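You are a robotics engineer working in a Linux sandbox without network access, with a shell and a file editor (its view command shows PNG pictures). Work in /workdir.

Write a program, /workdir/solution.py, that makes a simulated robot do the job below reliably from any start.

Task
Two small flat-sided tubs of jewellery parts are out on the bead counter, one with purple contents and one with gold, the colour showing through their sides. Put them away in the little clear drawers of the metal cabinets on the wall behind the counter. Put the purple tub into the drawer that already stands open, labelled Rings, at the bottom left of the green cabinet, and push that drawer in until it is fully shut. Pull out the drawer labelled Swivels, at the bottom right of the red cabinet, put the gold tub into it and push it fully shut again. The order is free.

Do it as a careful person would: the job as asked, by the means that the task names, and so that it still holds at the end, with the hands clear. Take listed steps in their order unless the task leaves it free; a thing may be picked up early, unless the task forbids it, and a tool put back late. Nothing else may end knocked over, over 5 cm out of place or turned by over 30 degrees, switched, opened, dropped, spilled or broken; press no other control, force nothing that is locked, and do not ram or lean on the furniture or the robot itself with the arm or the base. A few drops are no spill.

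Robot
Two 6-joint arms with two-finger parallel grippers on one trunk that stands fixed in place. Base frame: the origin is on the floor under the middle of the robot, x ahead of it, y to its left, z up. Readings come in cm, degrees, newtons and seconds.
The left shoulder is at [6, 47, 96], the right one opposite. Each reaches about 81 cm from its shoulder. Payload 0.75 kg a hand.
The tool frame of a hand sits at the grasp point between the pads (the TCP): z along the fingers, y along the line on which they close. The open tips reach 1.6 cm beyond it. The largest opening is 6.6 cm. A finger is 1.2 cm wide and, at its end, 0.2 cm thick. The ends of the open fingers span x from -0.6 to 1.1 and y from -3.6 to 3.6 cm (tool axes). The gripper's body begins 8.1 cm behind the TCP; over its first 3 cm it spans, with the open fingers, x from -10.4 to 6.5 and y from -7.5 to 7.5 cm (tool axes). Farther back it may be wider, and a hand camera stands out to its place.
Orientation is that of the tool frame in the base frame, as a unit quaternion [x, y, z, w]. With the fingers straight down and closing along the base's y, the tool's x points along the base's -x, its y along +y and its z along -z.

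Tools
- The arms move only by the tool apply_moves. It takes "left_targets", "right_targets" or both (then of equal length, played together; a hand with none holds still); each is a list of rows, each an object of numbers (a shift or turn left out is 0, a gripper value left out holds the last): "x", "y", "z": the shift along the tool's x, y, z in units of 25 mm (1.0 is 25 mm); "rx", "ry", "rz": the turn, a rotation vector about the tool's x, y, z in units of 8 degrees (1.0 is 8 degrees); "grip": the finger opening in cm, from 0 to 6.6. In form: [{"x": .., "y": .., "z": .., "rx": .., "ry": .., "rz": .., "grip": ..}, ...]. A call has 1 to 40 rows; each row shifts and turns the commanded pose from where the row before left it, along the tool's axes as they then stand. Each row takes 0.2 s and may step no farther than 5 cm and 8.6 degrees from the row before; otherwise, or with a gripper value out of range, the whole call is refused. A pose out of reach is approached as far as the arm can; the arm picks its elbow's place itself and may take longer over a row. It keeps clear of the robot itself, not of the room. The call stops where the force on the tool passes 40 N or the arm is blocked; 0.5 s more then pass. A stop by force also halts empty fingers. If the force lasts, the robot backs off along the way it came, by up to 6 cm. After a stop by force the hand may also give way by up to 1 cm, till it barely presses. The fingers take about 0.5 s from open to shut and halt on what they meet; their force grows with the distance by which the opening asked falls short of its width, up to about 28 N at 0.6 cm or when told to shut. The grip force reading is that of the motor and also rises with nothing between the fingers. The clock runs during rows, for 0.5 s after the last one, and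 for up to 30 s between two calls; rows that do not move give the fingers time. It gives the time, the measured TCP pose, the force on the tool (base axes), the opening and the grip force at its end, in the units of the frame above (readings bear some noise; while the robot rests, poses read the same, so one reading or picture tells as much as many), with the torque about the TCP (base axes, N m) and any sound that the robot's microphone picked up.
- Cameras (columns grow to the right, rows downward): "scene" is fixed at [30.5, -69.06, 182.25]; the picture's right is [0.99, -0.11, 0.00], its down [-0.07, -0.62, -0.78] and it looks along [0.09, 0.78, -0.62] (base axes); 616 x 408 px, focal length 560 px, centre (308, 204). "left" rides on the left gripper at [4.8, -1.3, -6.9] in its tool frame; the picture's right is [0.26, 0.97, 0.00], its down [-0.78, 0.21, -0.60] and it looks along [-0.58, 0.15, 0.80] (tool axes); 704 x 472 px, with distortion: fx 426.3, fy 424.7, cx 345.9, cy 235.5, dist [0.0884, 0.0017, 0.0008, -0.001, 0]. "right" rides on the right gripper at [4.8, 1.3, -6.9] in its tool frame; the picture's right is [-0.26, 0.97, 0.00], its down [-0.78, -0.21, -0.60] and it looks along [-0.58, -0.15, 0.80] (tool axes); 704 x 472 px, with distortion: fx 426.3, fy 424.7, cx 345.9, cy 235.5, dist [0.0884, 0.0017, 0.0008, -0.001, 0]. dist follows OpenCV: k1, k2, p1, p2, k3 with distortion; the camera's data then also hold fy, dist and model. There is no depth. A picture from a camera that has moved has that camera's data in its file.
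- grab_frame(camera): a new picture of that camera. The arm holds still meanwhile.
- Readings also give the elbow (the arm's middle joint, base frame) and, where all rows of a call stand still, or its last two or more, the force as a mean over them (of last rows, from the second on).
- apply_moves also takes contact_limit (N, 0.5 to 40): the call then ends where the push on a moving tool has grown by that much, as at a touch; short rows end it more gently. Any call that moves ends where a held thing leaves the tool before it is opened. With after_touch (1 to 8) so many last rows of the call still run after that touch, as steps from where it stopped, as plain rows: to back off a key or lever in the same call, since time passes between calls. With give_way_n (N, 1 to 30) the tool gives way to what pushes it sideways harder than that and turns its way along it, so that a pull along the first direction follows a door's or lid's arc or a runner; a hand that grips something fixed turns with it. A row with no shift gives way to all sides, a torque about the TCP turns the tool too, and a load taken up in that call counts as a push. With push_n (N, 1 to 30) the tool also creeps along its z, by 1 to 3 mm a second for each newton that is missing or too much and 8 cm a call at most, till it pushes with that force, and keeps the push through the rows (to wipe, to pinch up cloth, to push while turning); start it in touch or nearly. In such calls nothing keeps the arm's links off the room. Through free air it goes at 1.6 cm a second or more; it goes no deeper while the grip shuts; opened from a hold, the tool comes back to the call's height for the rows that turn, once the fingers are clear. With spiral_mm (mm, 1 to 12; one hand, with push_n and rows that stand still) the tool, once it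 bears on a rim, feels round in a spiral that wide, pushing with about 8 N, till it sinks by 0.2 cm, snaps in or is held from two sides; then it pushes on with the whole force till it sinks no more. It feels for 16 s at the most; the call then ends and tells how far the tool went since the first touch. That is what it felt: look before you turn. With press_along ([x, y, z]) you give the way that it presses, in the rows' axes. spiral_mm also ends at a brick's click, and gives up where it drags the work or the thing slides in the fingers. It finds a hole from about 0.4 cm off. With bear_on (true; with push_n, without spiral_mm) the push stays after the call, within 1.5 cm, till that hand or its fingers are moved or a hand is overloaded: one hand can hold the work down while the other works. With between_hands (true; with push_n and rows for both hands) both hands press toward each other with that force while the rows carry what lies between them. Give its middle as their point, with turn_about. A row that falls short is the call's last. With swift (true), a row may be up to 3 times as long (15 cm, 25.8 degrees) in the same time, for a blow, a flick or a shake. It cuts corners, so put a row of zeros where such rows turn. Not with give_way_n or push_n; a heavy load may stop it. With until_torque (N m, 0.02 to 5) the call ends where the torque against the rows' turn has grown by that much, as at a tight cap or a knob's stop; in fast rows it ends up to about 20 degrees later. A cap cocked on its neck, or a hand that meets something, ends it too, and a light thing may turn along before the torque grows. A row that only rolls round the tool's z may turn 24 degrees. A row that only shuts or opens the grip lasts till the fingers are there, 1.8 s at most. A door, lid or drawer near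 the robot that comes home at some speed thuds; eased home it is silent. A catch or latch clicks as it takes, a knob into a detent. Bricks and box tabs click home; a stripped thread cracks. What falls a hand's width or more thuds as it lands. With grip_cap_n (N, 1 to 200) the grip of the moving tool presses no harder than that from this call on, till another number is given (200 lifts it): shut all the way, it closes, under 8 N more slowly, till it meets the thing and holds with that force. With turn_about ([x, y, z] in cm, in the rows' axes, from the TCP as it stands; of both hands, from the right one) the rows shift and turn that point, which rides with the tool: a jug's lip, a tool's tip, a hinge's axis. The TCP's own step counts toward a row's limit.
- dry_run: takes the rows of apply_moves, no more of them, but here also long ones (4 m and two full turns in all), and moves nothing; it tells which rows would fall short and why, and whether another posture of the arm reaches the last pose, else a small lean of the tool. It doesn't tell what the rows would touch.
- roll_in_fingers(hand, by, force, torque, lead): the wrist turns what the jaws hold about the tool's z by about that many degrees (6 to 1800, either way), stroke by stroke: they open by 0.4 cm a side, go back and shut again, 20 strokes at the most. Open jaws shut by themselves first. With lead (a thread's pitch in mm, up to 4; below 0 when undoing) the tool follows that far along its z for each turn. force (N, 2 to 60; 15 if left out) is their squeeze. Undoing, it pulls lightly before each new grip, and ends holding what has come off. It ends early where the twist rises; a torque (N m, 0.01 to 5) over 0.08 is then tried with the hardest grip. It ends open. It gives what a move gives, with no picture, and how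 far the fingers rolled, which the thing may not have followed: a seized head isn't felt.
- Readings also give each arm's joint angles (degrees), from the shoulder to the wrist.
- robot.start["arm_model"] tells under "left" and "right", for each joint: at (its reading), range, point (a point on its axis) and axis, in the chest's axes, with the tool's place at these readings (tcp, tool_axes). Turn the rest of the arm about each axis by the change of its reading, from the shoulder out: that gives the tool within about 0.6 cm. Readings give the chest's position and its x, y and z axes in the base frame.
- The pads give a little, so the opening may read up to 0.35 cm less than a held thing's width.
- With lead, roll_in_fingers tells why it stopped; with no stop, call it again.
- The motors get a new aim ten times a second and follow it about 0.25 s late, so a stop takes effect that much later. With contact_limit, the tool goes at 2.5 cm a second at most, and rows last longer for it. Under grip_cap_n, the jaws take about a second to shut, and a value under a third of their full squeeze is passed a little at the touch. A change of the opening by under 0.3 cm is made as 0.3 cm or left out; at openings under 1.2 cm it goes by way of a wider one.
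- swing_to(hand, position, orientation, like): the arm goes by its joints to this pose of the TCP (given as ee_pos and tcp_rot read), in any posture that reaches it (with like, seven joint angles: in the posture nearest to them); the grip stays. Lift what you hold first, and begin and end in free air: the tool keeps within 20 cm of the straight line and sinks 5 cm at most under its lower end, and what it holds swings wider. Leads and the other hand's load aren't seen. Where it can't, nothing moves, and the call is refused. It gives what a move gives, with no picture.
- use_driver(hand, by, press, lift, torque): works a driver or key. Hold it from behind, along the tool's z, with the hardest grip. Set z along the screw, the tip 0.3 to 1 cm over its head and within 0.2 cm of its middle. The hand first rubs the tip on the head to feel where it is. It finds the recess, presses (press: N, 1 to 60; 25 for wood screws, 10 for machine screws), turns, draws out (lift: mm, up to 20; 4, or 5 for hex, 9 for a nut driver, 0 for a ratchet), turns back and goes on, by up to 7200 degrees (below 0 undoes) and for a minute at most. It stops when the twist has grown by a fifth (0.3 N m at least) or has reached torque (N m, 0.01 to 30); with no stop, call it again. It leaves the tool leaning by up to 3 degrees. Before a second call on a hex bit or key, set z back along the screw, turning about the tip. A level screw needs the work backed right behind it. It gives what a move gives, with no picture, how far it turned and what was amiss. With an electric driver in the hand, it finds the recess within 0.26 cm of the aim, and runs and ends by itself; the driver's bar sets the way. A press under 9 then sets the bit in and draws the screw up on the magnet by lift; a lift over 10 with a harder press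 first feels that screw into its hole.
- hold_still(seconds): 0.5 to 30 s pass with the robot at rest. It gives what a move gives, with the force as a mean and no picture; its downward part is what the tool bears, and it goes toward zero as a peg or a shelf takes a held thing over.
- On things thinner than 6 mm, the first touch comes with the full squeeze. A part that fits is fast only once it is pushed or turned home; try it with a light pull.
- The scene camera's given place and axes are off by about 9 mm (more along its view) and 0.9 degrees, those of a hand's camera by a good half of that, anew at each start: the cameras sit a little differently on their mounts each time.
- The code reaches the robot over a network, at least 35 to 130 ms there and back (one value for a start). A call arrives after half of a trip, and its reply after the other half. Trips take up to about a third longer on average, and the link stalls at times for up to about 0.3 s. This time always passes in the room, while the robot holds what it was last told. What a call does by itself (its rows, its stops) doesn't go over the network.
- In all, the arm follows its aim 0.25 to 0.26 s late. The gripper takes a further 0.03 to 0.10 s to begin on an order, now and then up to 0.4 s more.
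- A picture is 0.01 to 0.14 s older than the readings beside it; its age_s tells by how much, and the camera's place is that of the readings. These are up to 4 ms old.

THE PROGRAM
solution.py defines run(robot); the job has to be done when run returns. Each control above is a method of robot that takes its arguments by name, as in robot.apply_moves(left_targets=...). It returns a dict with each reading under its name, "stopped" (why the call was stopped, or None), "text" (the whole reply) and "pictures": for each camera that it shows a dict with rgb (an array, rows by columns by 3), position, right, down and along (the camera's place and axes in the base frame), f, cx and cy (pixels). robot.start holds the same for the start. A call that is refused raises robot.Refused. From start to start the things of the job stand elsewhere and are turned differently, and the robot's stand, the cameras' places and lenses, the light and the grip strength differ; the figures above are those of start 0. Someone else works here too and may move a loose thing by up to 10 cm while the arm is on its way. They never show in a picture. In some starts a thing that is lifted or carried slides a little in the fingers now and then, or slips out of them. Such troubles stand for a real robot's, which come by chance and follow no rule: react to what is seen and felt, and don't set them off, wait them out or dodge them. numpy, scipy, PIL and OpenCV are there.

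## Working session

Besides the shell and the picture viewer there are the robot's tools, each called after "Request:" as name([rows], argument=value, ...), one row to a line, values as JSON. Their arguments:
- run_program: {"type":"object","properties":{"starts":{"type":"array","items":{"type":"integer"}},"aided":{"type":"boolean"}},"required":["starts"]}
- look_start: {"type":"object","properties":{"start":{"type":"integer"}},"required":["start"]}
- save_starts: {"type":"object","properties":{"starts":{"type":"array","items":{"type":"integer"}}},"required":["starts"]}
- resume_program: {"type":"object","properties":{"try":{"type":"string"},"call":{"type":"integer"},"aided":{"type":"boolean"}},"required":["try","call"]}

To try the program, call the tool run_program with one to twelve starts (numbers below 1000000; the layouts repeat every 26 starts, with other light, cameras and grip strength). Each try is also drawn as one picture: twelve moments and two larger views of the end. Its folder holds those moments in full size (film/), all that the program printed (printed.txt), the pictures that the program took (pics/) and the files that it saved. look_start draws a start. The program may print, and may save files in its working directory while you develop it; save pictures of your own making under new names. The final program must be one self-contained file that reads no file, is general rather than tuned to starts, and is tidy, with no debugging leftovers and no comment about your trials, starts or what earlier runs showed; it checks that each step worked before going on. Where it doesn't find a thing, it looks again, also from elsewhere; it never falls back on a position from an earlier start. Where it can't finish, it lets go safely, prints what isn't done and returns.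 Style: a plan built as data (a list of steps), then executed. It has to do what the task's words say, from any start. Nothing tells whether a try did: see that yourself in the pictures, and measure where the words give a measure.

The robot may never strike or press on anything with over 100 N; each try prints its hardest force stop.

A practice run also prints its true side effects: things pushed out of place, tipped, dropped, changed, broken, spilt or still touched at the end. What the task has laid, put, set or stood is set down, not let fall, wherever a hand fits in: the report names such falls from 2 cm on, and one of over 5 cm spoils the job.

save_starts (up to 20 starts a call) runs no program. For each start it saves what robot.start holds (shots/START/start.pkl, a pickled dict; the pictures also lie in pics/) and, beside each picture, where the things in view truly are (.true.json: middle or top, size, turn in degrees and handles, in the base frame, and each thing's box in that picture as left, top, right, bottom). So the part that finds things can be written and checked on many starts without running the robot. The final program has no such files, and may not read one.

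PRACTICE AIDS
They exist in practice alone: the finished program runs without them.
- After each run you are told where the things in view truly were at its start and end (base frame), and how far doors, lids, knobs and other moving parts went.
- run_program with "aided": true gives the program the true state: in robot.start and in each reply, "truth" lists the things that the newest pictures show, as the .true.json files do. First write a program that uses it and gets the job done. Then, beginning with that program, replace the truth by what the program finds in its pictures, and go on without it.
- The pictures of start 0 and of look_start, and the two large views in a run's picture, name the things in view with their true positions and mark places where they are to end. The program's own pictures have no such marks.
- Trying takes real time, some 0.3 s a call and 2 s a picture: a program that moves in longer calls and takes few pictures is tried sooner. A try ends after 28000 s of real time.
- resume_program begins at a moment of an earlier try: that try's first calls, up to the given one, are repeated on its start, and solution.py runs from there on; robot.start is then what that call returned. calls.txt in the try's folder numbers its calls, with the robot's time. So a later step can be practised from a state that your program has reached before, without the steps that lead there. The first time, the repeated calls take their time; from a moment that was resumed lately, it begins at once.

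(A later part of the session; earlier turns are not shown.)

View /workdir/pics/scenes0.png

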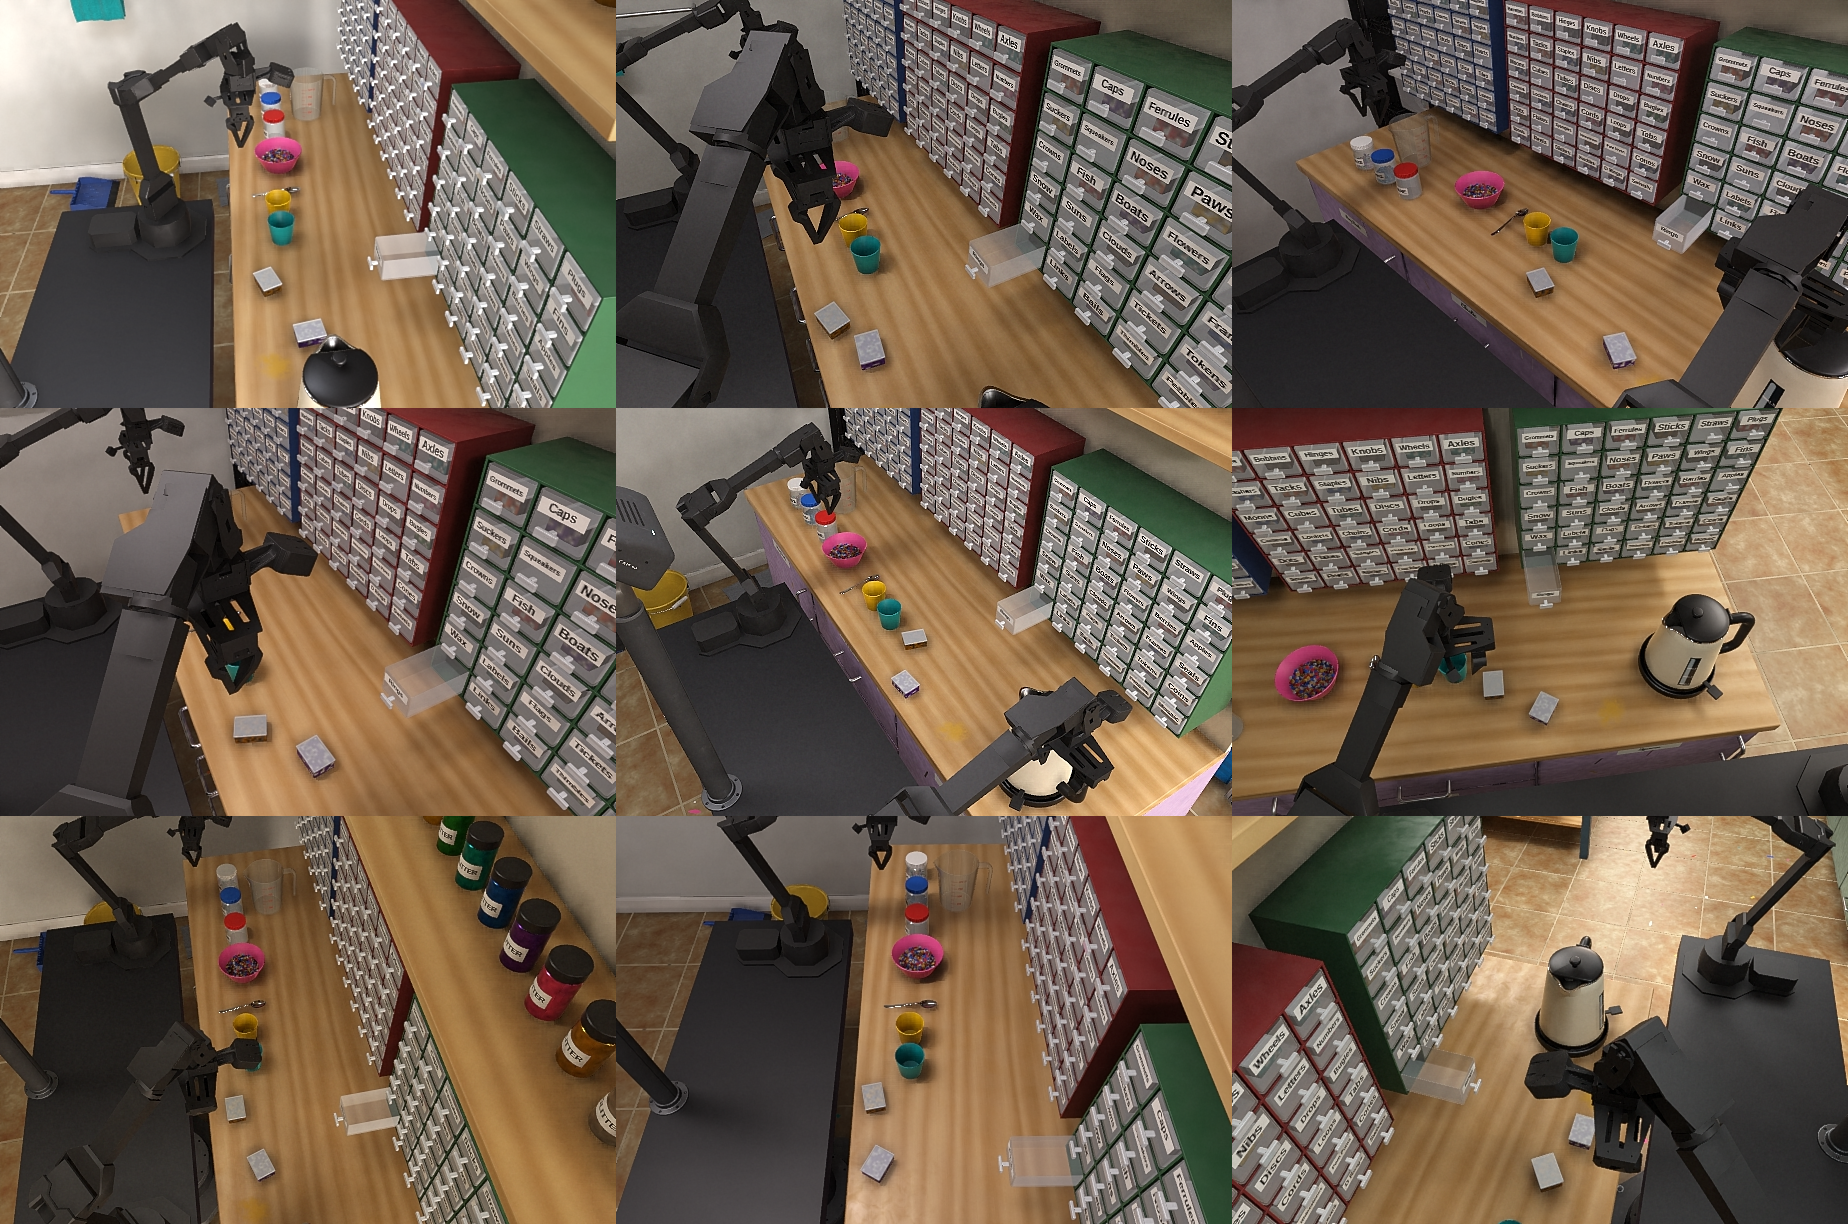

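View /workdir/pics/scenes1.png

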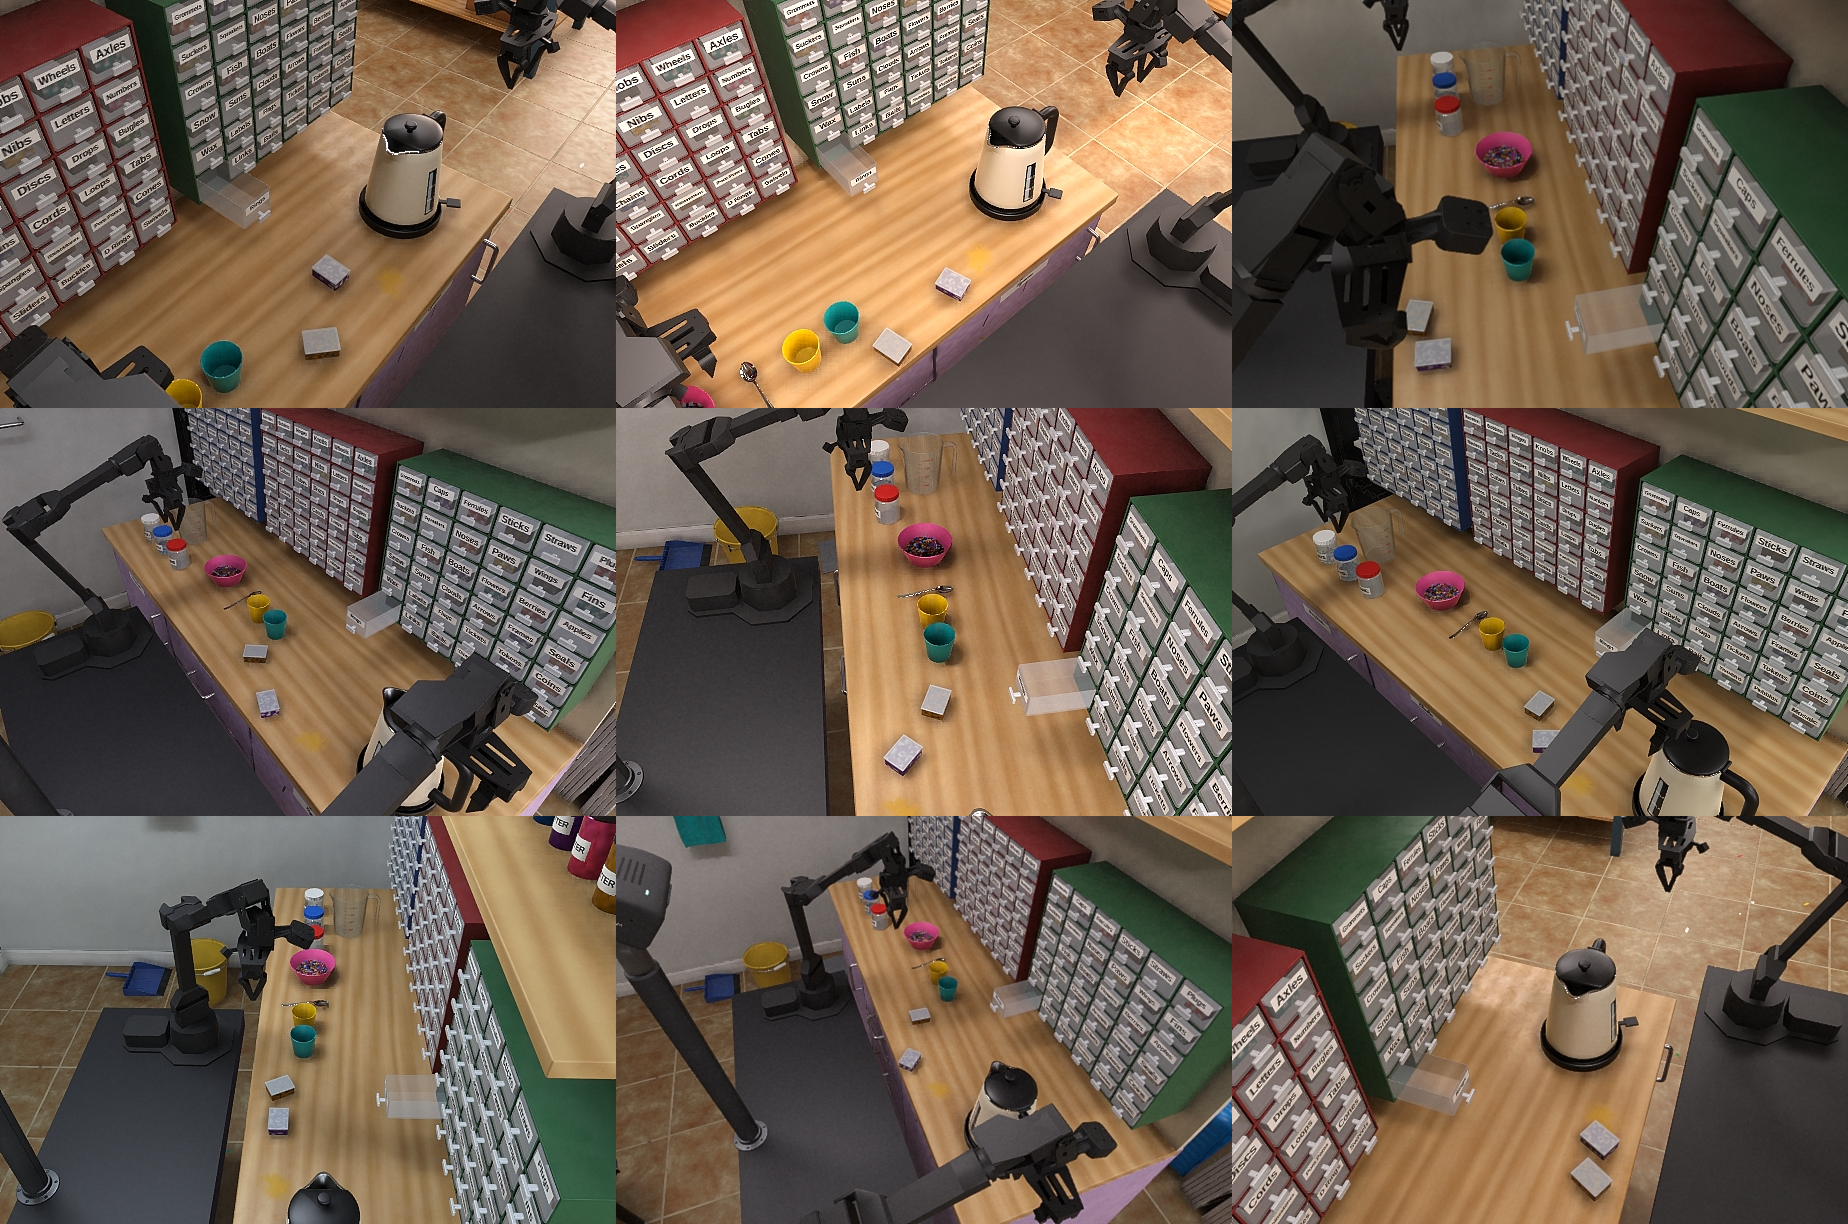

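View /workdir/pics/scenes2.png

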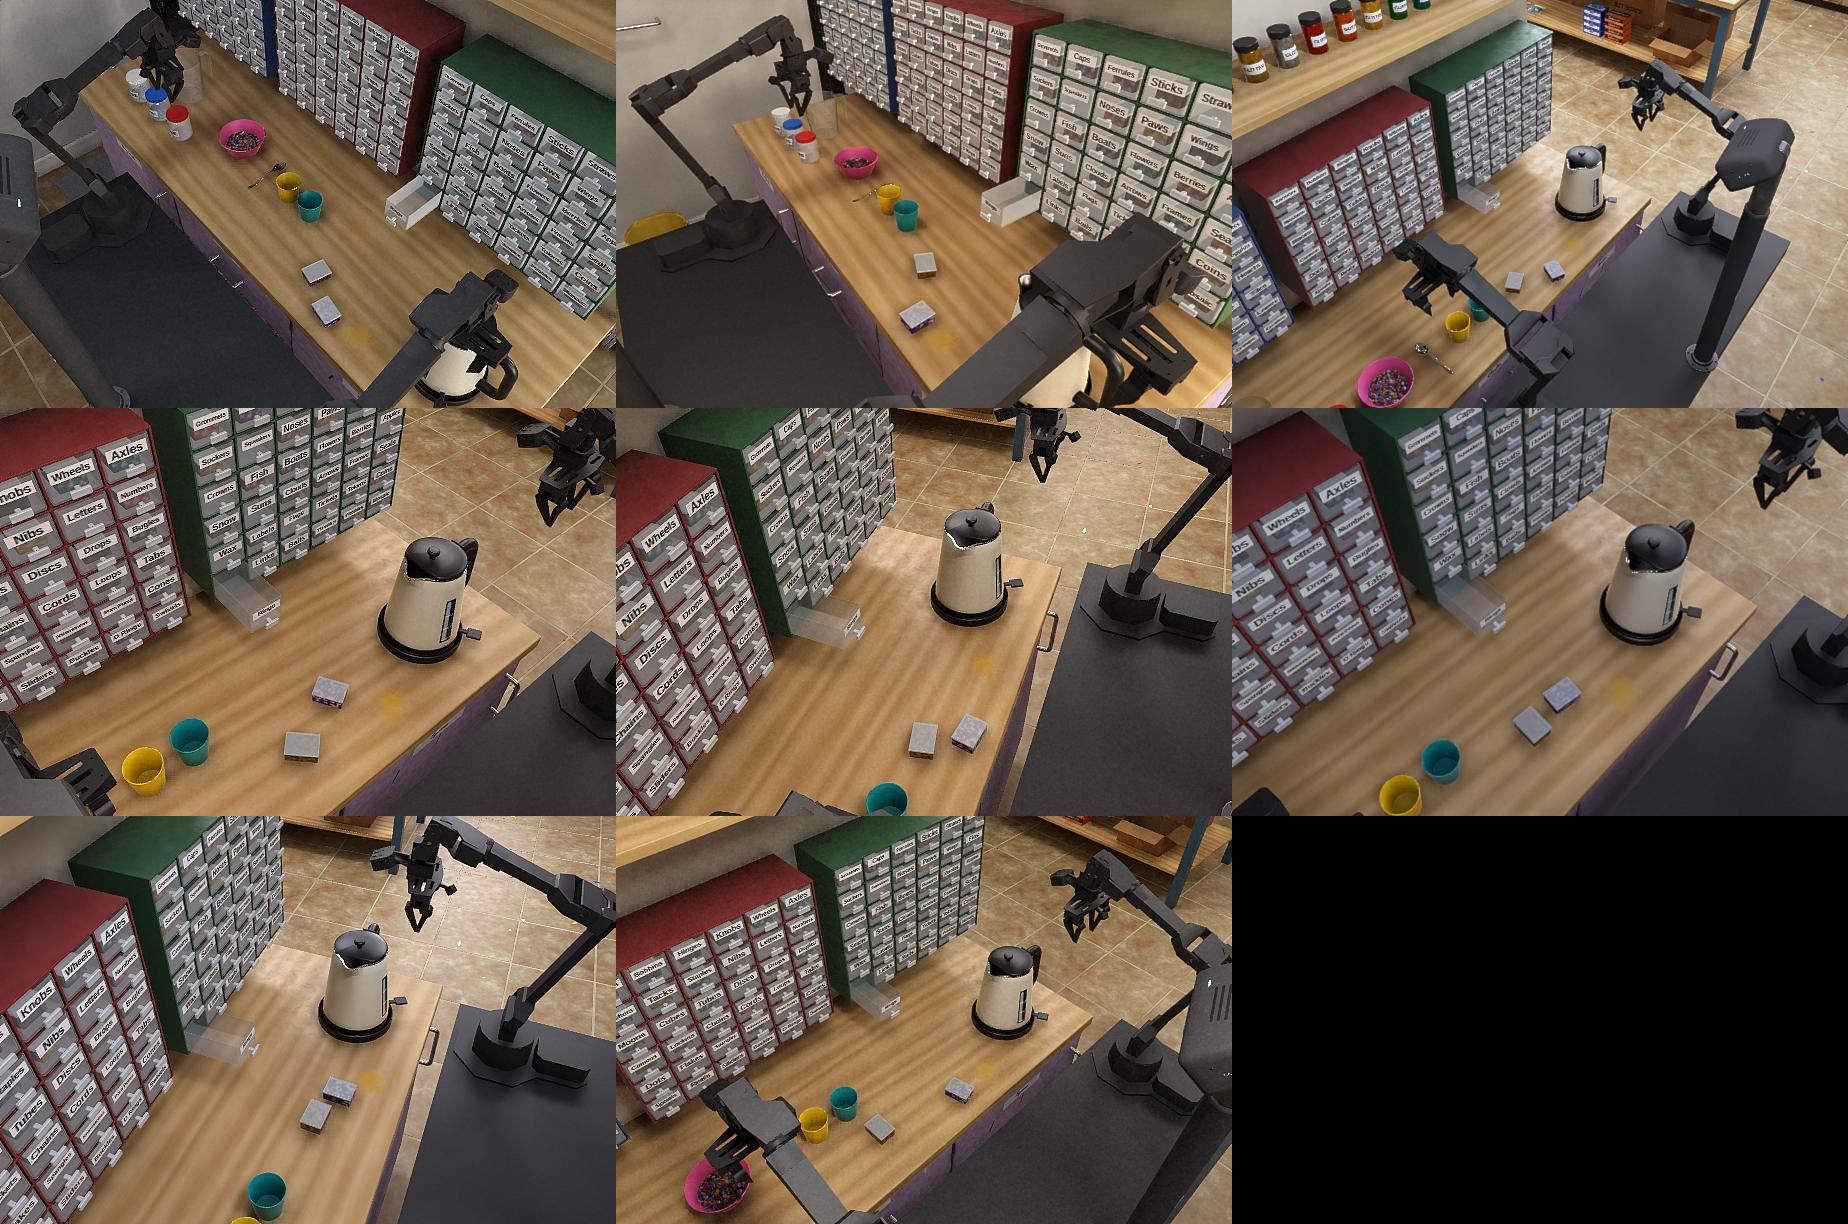

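```bash
mkdir -p /workdir/dev; cd /workdir/dev; cat > base.py <<'E'
import numpy as np, cv2, pickle, time
from scipy.spatial.transform import Rotation as Rot

def unit(v):
    v=np.asarray(v,float); return v/np.linalg.norm(v)

def tool_rot(yaw,tilt,cam_up=True,lean=0):
    """fingers point along heading yaw, tilted from straight down by tilt"""
    R=Rot.from_euler('z',yaw,degrees=True)*Rot.from_euler('x',lean,degrees=True)*Rot.from_euler('y',-tilt,degrees=True)
    B=np.diag([1.,-1,-1]) if cam_up else np.diag([-1.,1,-1])
    return R.as_matrix()@B

class Arm:
    def __init__(s,m,chest):
        s.at=np.array(m['at']); s.rng=np.array(m['range'])
        s.pt=np.array(m['point'])+chest; s.ax=np.array(m['axis'])
        s.tcp=np.array(m['tcp'])+chest
        s.R0=Rot.from_matrix(np.array(m['tool_axes']).T).as_matrix()
        s.idx=[i for i in range(7) if np.linalg.norm(s.ax[i])>.5]
    def fk(s,q,full=False):
        R=np.eye(3); t=np.zeros(3); pts=[];axs=[]
        for i in s.idx:
            pts.append(R@s.pt[i]+t); axs.append(R@unit(s.ax[i]))
            Q=Rot.from_rotvec(unit(s.ax[i])*np.radians(q[i]-s.at[i])).as_matrix()
            t=t+R@(s.pt[i]-Q@s.pt[i]); R=R@Q
        if full: return R@s.tcp+t,R@s.R0,np.array(pts),np.array(axs)
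        return R@s.tcp+t,R@s.R0
    def ik(s,p,R,q0,it=100):
        q=np.array(q0,float)
        for _ in range(it):
            pp,RR,pts,axs=s.fk(q,True)
            e=np.r_[p-pp,20*Rot.from_matrix(R@RR.T).as_rotvec()]
            if np.linalg.norm(e)<1e-2: break
            J=np.vstack([np.cross(axs,pp-pts).T,20*axs.T])
            d=np.linalg.solve(J.T@J+0.5*np.eye(6),J.T@e)
            d*=min(1,0.3/np.abs(d).max())
            q[s.idx]+=np.degrees(d); q=np.clip(q,s.rng[:,0],s.rng[:,1])
        return q,np.linalg.norm(e)

def pose(r,h):
    return np.array(r[h+'_ee_pos'],float),Rot.from_quat(r[h+'_tcp_rot']).as_matrix()

def rows_between(p0,R0,p1,R1,step=2.0,ang=6.0,grip=None):
    rv=Rot.from_matrix(R0.T@R1).as_rotvec()
    n=max(1,int(np.ceil(np.linalg.norm(p1-p0)/step)),int(np.ceil(np.degrees(np.linalg.norm(rv))/ang)))
    rows=[];R=R0.copy();dR=Rot.from_rotvec(rv/n).as_matrix()
    for i in range(n):
        d=R.T@(p1-p0)/n/2.5; w=np.degrees(rv/n)/8
        row=dict(x=d[0],y=d[1],z=d[2],rx=w[0],ry=w[1],rz=w[2])
        row={k:float(v) for k,v in row.items()}
        if grip is not None: row['grip']=grip
        rows.append(row); R=R@dR
    return rows
E
cat > e1.py <<'E'
LOG=[]
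def run(robot):
    S=robot.start
    print([k for k in dir(robot) if not k.startswith('_')])
    print(S.keys())
    h='left'
    arm=Arm(S['arm_model'][h],np.array(S['chest position']))
    def keep(tag,r):
        LOG.append((tag,r)); 
        print(tag,r.get('t'),r.get(h+'_ee_pos'),r.get(h+'_tcp_rot'),r.get(h+'_wrist_force'),r.get(h+'_joint angles'),r['stopped'],list(r['pictures']))
    r=robot.apply_moves(left_targets=[{}]); print(r['text']); keep('zero',r)
    r=robot.apply_moves(left_targets=[{}]); keep('zero',r)
    yr=17.2
    views=[('a',(45,yr+5,115),0,60),('b',(50,yr,112),0,45),('c',(54,yr,110),0,40),('d',(48,yr,104),0,80),('e',(56,yr+14,104),0,70),('f',(55,yr+11,105),-50,70),('g',(58,yr+14,103),0,45),('h',(33,20,102),0,30),('i',(35,yr+5,112),0,90)]
    q=r[h+'_joint angles']
    for tag,p,yaw,tilt in views:
        R=tool_rot(yaw,tilt)
        try:
            r=robot.swing_to(hand=h,position=list(map(float,p)),orientation=list(map(float,Rot.from_matrix(R).as_quat())))
            if tag=='a': print(r['text'])
            keep(tag,r)
            print('   want',p,Rot.from_matrix(R).as_quat().round(3))
            r=robot.grab_frame(camera=h); 
            if tag=='a': print(r['text'],r.keys())
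            keep(tag+'pic',r)
            r=robot.grab_frame(camera='scene'); keep(tag+'scene',r)
        except robot.Refused as e:
            print(tag,'refused',e)
    pickle.dump(LOG,open('log.pkl','wb'))
E
cat > chk.py <<'E'
from base import *
S=pickle.load(open('/workdir/shots/8/start.pkl','rb'))
h='left'
arm=Arm(S['arm_model'][h],np.array(S['chest position']))
yr=17.2
views=[('a',(45,yr+5,115),0,60),('b',(50,yr,112),0,45),('c',(54,yr,110),0,40),('d',(48,yr,104),0,80),('e',(56,yr+14,104),0,70),('f',(55,yr+11,105),-50,70),('g',(58,yr+14,103),0,45),('h',(33,20,102),0,30),('i',(35,yr+5,112),0,90)]
for tag,p,yaw,tilt in views:
  for up in (True,False):
    out=[]
    for q0 in ([30,0,0,90,0,50,150],[30,0,0,90,0,50,-150],[30,0,0,90,0,50,0],[30,0,0,90,150,-50,0],[30,0,0,90,-150,-50,0]):
        q,e=arm.ik(np.array(p,float),tool_rot(yaw,tilt,up),q0)
        if e<.05 and not any(np.abs(q-o).max()<2 for o in out): out.append(q)
    print(tag,up,[o.round(0).tolist() for o in out])
E
python3 chk.py
```

```text
a True [[49.0, -6.0, 0.0, 98.0, -54.0, 54.0, -111.0], [49.0, -6.0, 0.0, 98.0, 126.0, -54.0, 69.0]]
a False [[49.0, -6.0, 0.0, 98.0, -54.0, 54.0, 69.0], [49.0, -6.0, 0.0, 98.0, 126.0, -54.0, -111.0]]
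b True [[45.0, 12.0, 0.0, 74.0, -34.0, 63.0, -128.0], [45.0, 12.0, 0.0, 74.0, 146.0, -63.0, 52.0]]
b False [[45.0, 12.0, 0.0, 74.0, -34.0, 63.0, 52.0], [45.0, 12.0, 0.0, 74.0, 146.0, -63.0, -128.0]]
c True [[40.0, 21.0, 0.0, 63.0, -27.0, 66.0, -136.0], [40.0, 21.0, 0.0, 63.0, 153.0, -66.0, 44.0]]
c False [[40.0, 21.0, 0.0, 63.0, -27.0, 66.0, 44.0], [40.0, 21.0, 0.0, 63.0, 153.0, -66.0, -136.0]]
d True [[53.0, 12.0, 0.0, 111.0, -103.0, 54.0, -56.0], [53.0, 12.0, 0.0, 111.0, 77.0, -54.0, 124.0]]
d False [[53.0, 12.0, 0.0, 111.0, -103.0, 54.0, 124.0], [53.0, 12.0, 0.0, 111.0, 77.0, -54.0, -56.0]]
e True [[27.0, 5.0, 0.0, 113.0, -104.0, 26.0, -65.0], [27.0, 5.0, 0.0, 114.0, 76.0, -26.0, 115.0]]
e False [[27.0, 5.0, 0.0, 113.0, -104.0, 26.0, 115.0], [27.0, 5.0, 0.0, 114.0, 76.0, -26.0, -65.0]]
f True [[7.0, 8.0, 0.0, 108.0, 89.0, 40.0, 73.0], [7.0, 8.0, 0.0, 107.0, -91.0, -40.0, -107.0]]
f False [[7.0, 8.0, 0.0, 108.0, 89.0, 40.0, -107.0], [7.0, 8.0, 0.0, 107.0, -91.0, -40.0, 73.0]]
g True [[23.0, 12.0, 0.0, 92.0, -27.0, 37.0, -141.0], [23.0, 12.0, 0.0, 92.0, 153.0, -37.0, 39.0]]
g False [[23.0, 12.0, 0.0, 92.0, -27.0, 37.0, 39.0], [23.0, 12.0, 0.0, 92.0, 153.0, -37.0, -141.0]]
h True [[58.0, -6.0, 0.0, 110.0, -29.0, 62.0, -112.0], [58.0, -6.0, 0.0, 110.0, 151.0, -62.0, 68.0]]
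h False [[58.0, -6.0, 0.0, 110.0, -29.0, 62.0, 68.0], [58.0, -6.0, 0.0, 110.0, 151.0, -62.0, -112.0]]
i True [[70.0, -11.0, 0.0, 130.0, -100.0, 73.0, -59.0], [70.0, -11.0, 0.0, 130.0, 80.0, -73.0, 121.0]]
i False [[70.0, -11.0, 0.0, 130.0, -100.0, 73.0, 121.0], [70.0, -11.0, 0.0, 130.0, 80.0, -73.0, -59.0]]
```

```bash
cd /workdir/dev; cat base.py e1.py > ../solution.py
```

```text
(no output)
```

Request:
run_program(starts=[8])

```text
start 8: the program ran to its end; ended at 19 s after 29 calls; force stops 0; side effects: none; picture: runs/004_start8/film.png
truly, at the start (base frame, cm): rings tub middle [32.0, 14.2, 87.4], turned 178.0 degrees; rings compartment top [59.6, 17.2, 98.8], turned -90.0 degrees; rings drawer middle [61.4, 17.2, 100.4], slid to 11.5 (shut 0.0, open 11.5); swivels drawer middle [72.9, 31.2, 100.4], slid to 0.0 (shut 0.0, open 11.5); swivels tub middle [36.8, 24.7, 87.4], turned 34.0 degrees; kettle lid middle [41.1, -13.5, 107.5], turned to -0.0 degrees (shut 0.0, open 82.0); portion cup middle [39.3, 40.0, 89.3], turned 0.0 degrees; kettle switch middle [31.3, -18.7, 89.8], turned to 0.0 degrees (shut 0.0, open 14.0); kettle middle [41.0, -16.3, 97.4], turned -90.0 degrees; portion cup middle [39.3, 49.0, 89.3], turned 0.0 degrees; bugles tub middle [70.1, 31.2, 120.1], turned -92.0 degrees; numbers tub middle [70.1, 31.2, 126.7], turned -87.0 degrees; drops tub middle [70.1, 39.4, 120.1], turned -92.0 degrees
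truly, at the end (base frame, cm): rings tub middle [32.0, 14.2, 87.4], turned 178.0 degrees; rings compartment top [61.0, 17.2, 98.8], turned -90.0 degrees; rings drawer middle [62.8, 17.2, 100.4], slid to 10.09 (shut 0.0, open 11.5); swivels drawer middle [72.9, 31.2, 100.4], slid to 0.0 (shut 0.0, open 11.5); swivels tub middle [36.8, 24.7, 87.4], turned 34.0 degrees; swivels compartment top [71.1, 31.2, 98.8], turned -90.0 degrees; portion cup middle [39.3, 40.0, 89.3], turned 0.0 degrees; snow tub middle [70.1, 17.2, 113.5], turned -90.0 degrees; kettle lid middle [41.1, -13.5, 107.5], turned to -0.0 degrees (shut 0.0, open 82.0); tabs tub middle [70.1, 31.2, 113.5], turned -89.0 degrees; cones tub middle [70.1, 31.2, 106.9], turned -89.0 degrees; bugles tub middle [70.1, 31.2, 120.1], turned -92.0 degrees; labels tub middle [70.1, 9.0, 106.9], turned -93.0 degrees; snow drawer middle [72.9, 17.2, 113.6], slid to -0.0 (shut 0.0, open 11.5); wax drawer middle [72.9, 17.2, 107.0], slid to 0.0 (shut 0.0, open 11.5); fish tub middle [70.1, 9.0, 120.1], turned -89.0 degrees
truly, parts that move: rings drawer slides from 0 (shut) to 115 (open) mm: 115 at the start, 100.9 to 115 on the way, 100.9 at the end; swivels drawer slides from 0 (shut) to 115 (open) mm: 0 at the start, 0 to 0 on the way, 0 at the end; kettle lid turns from 0 (shut) to 82 (open) degrees: -0 at the start, -0 to -0 on the way, -0 at the end; kettle switch turns from 0 (shut) to 14 (open) degrees: 0 at the start, 0 to 0 on the way, 0 at the end; snow drawer slides from 0 (shut) to 115 (open) mm: -0 at the start, -0 to -0 on the way, -0 at the end; crowns drawer slides from 0 (shut) to 115 (open) mm: 0 at the start, 0 to 0 on the way, 0 at the end; tabs drawer slides from 0 (shut) to 115 (open) mm: -0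 at the start, -0 to -0 on the way, -0 at the end; wax drawer slides from 0 (shut) to 115 (open) mm: 0 at the start, 0 to 0 on the way, 0 at the end
 114.68] [0.869, 0.004, 0.495, -0.001] [0.6, -1.7, 6.4] [48.7, -5.4, 0.0, 98.4, -53.6, 53.8, -110.8] None []
   want (45, 22.2, 115) [0.866 0.    0.5   0.   ]
taken dict_keys(['stopped', 'text', 'taken', 'pictures'])
apic None None None None None None ['left']
ascene None None None None None None ['scene']
b 5.5 [49.82, 17.15, 111.18] [0.926, -0.004, 0.377, -0.006] [-13.0, 11.9, -10.0] [45.1, 12.6, 0.0, 74.5, -34.2, 63.1, -127.8] None []
   want (50, 17.2, 112) [0.924 0.    0.383 0.   ]
bpic None None None None None None ['left']
bscene None None None None None None ['scene']
c 6.6 [53.81, 17.21, 109.12] [0.942, -0.003, 0.336, -0.004] [-15.8, 14.1, -10.1] [40.4, 20.9, 0.0, 64.0, -27.0, 65.8, -135.3] None []
   want (54, 17.2, 110) [0.94  0.    0.342 0.   ]
cpic None None None None None None ['left']
cscene None None None None None None ['scene']
d 9.0 [48.24, 17.15, 102.14] [0.775, -0.004, 0.632, -0.013] [8.7, -13.2, -4.5] [53.1, 14.6, 0.0, 110.9, -102.3, 54.1, -55.8] None []
   want (48, 17.2, 104) [0.766 0.    0.643 0.   ]
dpic None None None None None None ['left']
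dscene None None None None None None ['scene']
e 10.4 [56.2, 30.95, 102.14] [0.827, -0.002, 0.563, -0.006] [12.5, -9.2, -4.0] [27.2, 7.6, 0.0, 113.6, -104.7, 26.5, -63.7] None []
   want (56, 31.2, 104) [0.819 0.    0.574 0.   ]
epic None None None None None None ['left']
escene None None None None None None ['scene']
f 12.6 [54.72, 28.2, 104.19] [0.749, -0.344, 0.512, 0.242] [-14.0, -0.3, -1.8] [7.0, 8.3, 0.0, 108.5, -91.1, -39.4, -106.4] None []
   want (55, 28.2, 105) [ 0.742 -0.346  0.52   0.242]
fpic None None None None None None ['left']
fscene None None None None None None ['scene']
g 14.9 [57.81, 31.42, 102.23] [0.926, -0.001, 0.378, -0.002] [-15.0, 6.8, -2.9] [22.5, 11.7, 0.0, 93.1, -27.4, 36.2, -141.1] None []
   want (58, 31.2, 103) [0.924 0.    0.383 0.   ]
gpic None None None None None None ['left']
gscene None None None None None None ['scene']
h 16.5 [33.19, 19.77, 100.92] [0.968, -0.002, 0.25, -0.009] [8.2, -12.0, 0.4] [57.6, -4.3, 0.0, 109.7, -28.3, 61.9, -112.0] None []
   want (33, 20, 102) [0.966 0.    0.259 0.   ]
hpic None None None None None None ['left']
hscene None None None None None None ['scene']
i 18.8 [35.27, 21.87, 110.98] [0.716, -0.007, 0.698, -0.011] [7.3, -11.8, 0.2] [69.7, -9.4, 0.0, 129.7, -99.3, 72.1, -59.9] None []
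   want (35, 22.2, 112) [0.707 0.    0.707 0.   ]
ipic None None None None None None ['left']
iscene None None None None None None ['scene']
```

```bash
cd /workdir/runs/004_start8; ls . pics film; head -60 printed.txt; cat calls.txt | head
```

```text
.:
calls.txt
film
film.png
log.pkl
pics
printed.txt
solution.py

film:
00_0s.png
01_4s.png
02_6s.png
03_7s.png
04_9s.png
05_11s.png
06_11s.png
07_13s.png
08_15s.png
09_17s.png
10_19s.png
11_19s.png

pics:
000_left.json
000_left.png
000_right.json
000_right.png
000_scene.json
000_scene.png
004_left.json
004_left.png
005_scene.json
005_scene.png
007_left.json
007_left.png
008_scene.json
008_scene.png
010_left.json
010_left.png
011_scene.json
011_scene.png
013_left.json
013_left.png
014_scene.json
014_scene.png
016_left.json
016_left.png
017_scene.json
017_scene.png
019_left.json
019_left.png
020_scene.json
020_scene.png
022_left.json
022_left.png
023_scene.json
023_scene.png
025_left.json
025_left.png
026_scene.json
026_scene.png
028_left.json
028_left.png
029_scene.json
029_scene.png
['Refused', 'start']
dict_keys(['stopped', 'text', 't', 'left_ee_pos', 'left_tcp_rot', 'left_wrist_force', 'left_ft_torque', 'left_opening', 'left_grip_force', 'left_joint angles', 'left_elbow', 'right_ee_pos', 'right_tcp_rot', 'right_wrist_force', 'right_ft_torque', 'right_opening', 'right_grip_force', 'right_joint angles', 'right_elbow', 'chest position', 'chest axes', 'pictures', 'arm_model'])
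t: 0.8
left_ee_pos: [25.84, 32.93, 122.88]
left_tcp_rot: [0.0, 1.0, 0.002, -0.003]
left_wrist_force: [-0.3, 1.0, -1.7]
left_mean force: [-0.32, 0.66, -0.96]
left_ft_torque: [-0.08, -0.01, -0.08]
left_opening: 6.6
left_grip_force: 0.1
left_joint angles: [35.3, -12.5, 0.0, 69.7, 0.0, 123.3, 35.3]
left_elbow: [5.39, 47.4, 126.59]
right_ee_pos: [30.05, -46.94, 115.84]
right_tcp_rot: [0.001, 1.0, 0.001, -0.003]
right_wrist_force: [-3.7, 1.3, -4.4]
right_mean force: [-3.0, 0.92, -4.0]
right_ft_torque: [-0.07, -0.32, -0.07]
right_opening: 6.6
right_grip_force: 0.1
right_joint angles: [0.1, -19.3, 0.0, 90.7, 0.1, 108.9, 0.1]
right_elbow: [1.7, -47.02, 126.31]
left joints allow a turn about the tool's z of: [210.0, -140.0]
chest position: [0.0, 0.0, 96.01]
chest axes: [[1.0, 0.0, 0.0], [0.0, 1.0, 0.0], [0.0, 0.0, 1.0]]
zero 0.8 [25.84, 32.93, 122.88] [0.0, 1.0, 0.002, -0.003] [-0.3, 1.0, -1.7] [35.3, -12.5, 0.0, 69.7, 0.0, 123.3, 35.3] None []
zero 1.6 [25.84, 32.93, 122.88] [0.0, 1.0, 0.002, -0.003] [-0.3, 1.3, -0.5] [35.3, -12.5, 0.0, 69.7, 0.0, 123.3, 35.3] None []
t: 4.2
left_ee_pos: [45.04, 22.27, 114.68]
left_tcp_rot: [0.869, 0.004, 0.495, -0.001]
left_wrist_force: [0.6, -1.7, 6.4]
left_ft_torque: [0.06, 0.24, 0.31]
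left_opening: 6.6
left_grip_force: 0.1
left_joint angles: [48.7, -5.4, 0.0, 98.4, -53.6, 53.8, -110.8]
left_elbow: [8.01, 44.69, 126.39]
right_ee_pos: [30.05, -46.95, 115.86]
right_tcp_rot: [0.001, 1.0, 0.001, -0.003]
right_wrist_force: [-2.8, 1.1, -3.4]
right_ft_torque: [-0.05, -0.27, -0.04]
right_opening: 6.6
right_grip_force: 0.2
right_joint angles: [0.0, -19.2, 0.0, 90.7, 0.1, 109.0, 0.1]
right_elbow: [1.7, -47.02, 126.31]
chest position: [0.0, 0.0, 96.01]
chest axes: [[1.0, 0.0, 0.0], [0.0, 1.0, 0.0], [0.0, 0.0, 1.0]]
a 4.2 [45.04, 22.27, 114.68] [0.869, 0.004, 0.495, -0.001] [0.6, -1.7, 6.4] [48.7, -5.4, 0.0, 98.4, -53.6, 53.8, -110.8] None []
   want (45, 22.2, 115) [0.866 0.    0.5   0.   ]
taken dict_keys(['stopped', 'text', 'taken', 'pictures'])
apic None None None None None None ['left']
ascene None None None None None None ['scene']
b 5.5 [49.82, 17.15, 111.18] [0.926, -0.004, 0.377, -0.006] [-13.0, 11.9, -10.0] [45.1, 12.6, 0.0, 74.5, -34.2, 63.1, -127.8] None []
   want (50, 17.2, 112) [0.924 0.    0.383 0.   ]
bpic None None None None None None ['left']
bscene None None None None None None ['scene']
c 6.6 [53.81, 17.21, 109.12] [0.942, -0.003, 0.336, -0.004] [-15.8, 14.1, -10.1] [40.4, 20.9, 0.0, 64.0, -27.0, 65.8, -135.3] None []
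   want (54, 17.2, 110) [0.94  0.    0.342 0.   ]
cpic None None None None None None ['left']
cscene None None None None None None ['scene']
d 9.0 [48.24, 17.15, 102.14] [0.775, -0.004, 0.632, -0.013] [8.7, -13.2, -4.5] [53.1, 14.6, 0.0, 110.9, -102.3, 54.1, -55.8] None []
   want (48, 17.2, 104) [0.766 0.    0.643 0.   ]
1 0.8 s apply_moves
2 1.6 s apply_moves
3 4.2 s swing_to
4 4.2 s grab_frame
5 4.3 s grab_frame
6 5.5 s swing_to
7 5.6 s grab_frame
8 5.7 s grab_frame
9 6.6 s swing_to
10 6.7 s grab_frame
```

View /workdir/runs/004_start8/film.png

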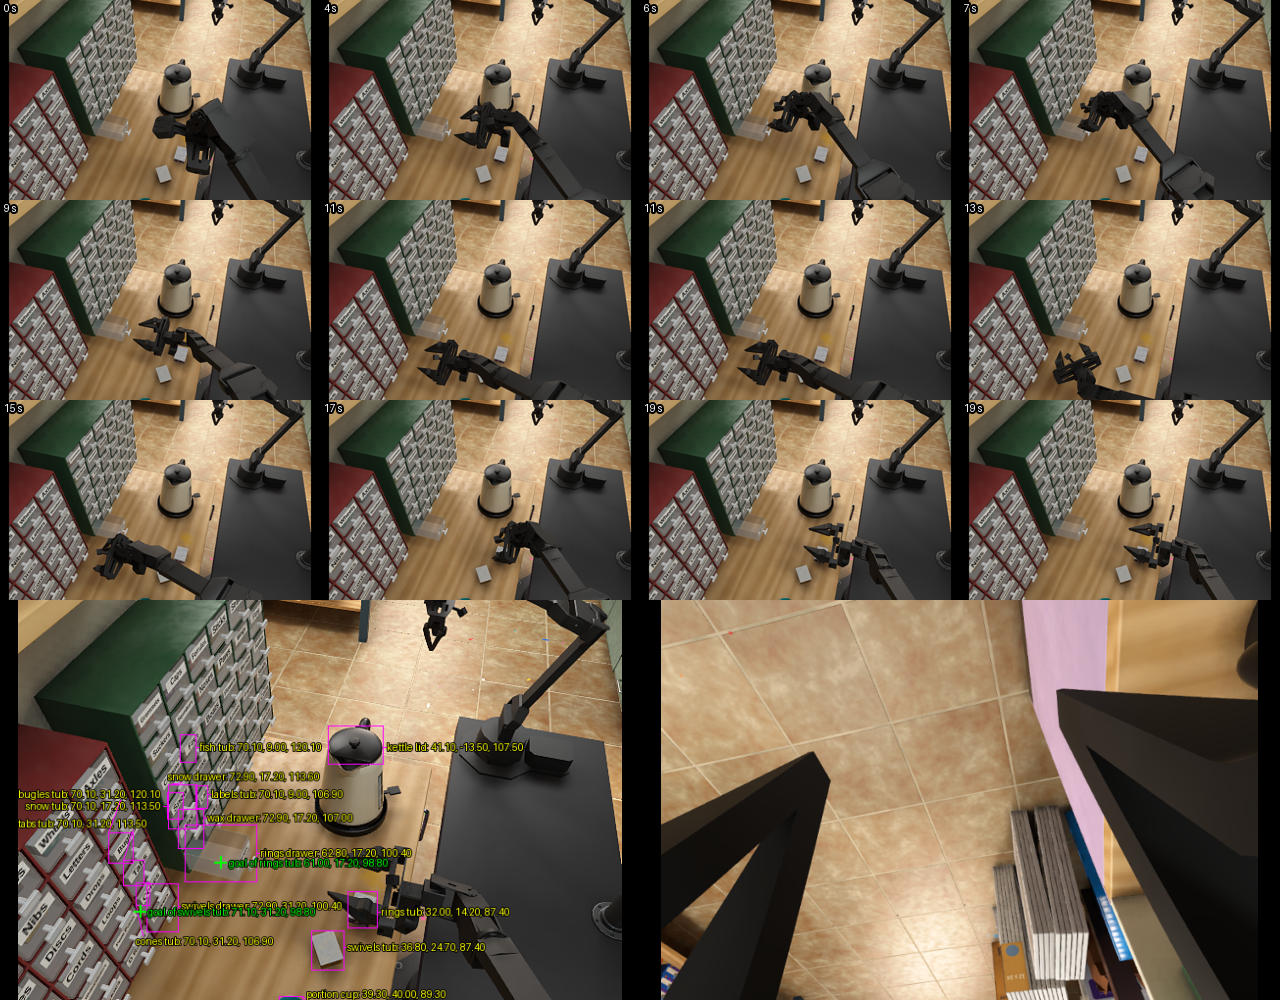

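```bash
cd /workdir/dev; cat > mont.py <<'E'
import sys
from PIL import Image, ImageDraw
def mont(files,out,cols=3,scale=1.0):
    ims=[Image.open(f).convert('RGB') for f in files]
    w,h=[int(max(i.size[k] for i in ims)*scale) for k in (0,1)]
    W=Image.new('RGB',(w*cols,h*((len(ims)+cols-1)//cols)))
    for i,(im,f) in enumerate(zip(ims,files)):
        im=im.resize((int(im.size[0]*scale),int(im.size[1]*scale)),Image.LANCZOS)
        ImageDraw.Draw(im).text((3,3),'/'.join(f.split('/')[-3:]),fill=(0,255,0))
        W.paste(im,((i%cols)*w,(i//cols)*h))
    W.save(out)
if __name__=='__main__':
    mont(sys.argv[4:],'/workdir/pics/'+sys.argv[1],int(sys.argv[2]),float(sys.argv[3]))
E
python3 mont.py m.png 3 0.9 $(ls ../runs/004_start8/pics/*left.png | tail -9)
```

```text
(no output)
```

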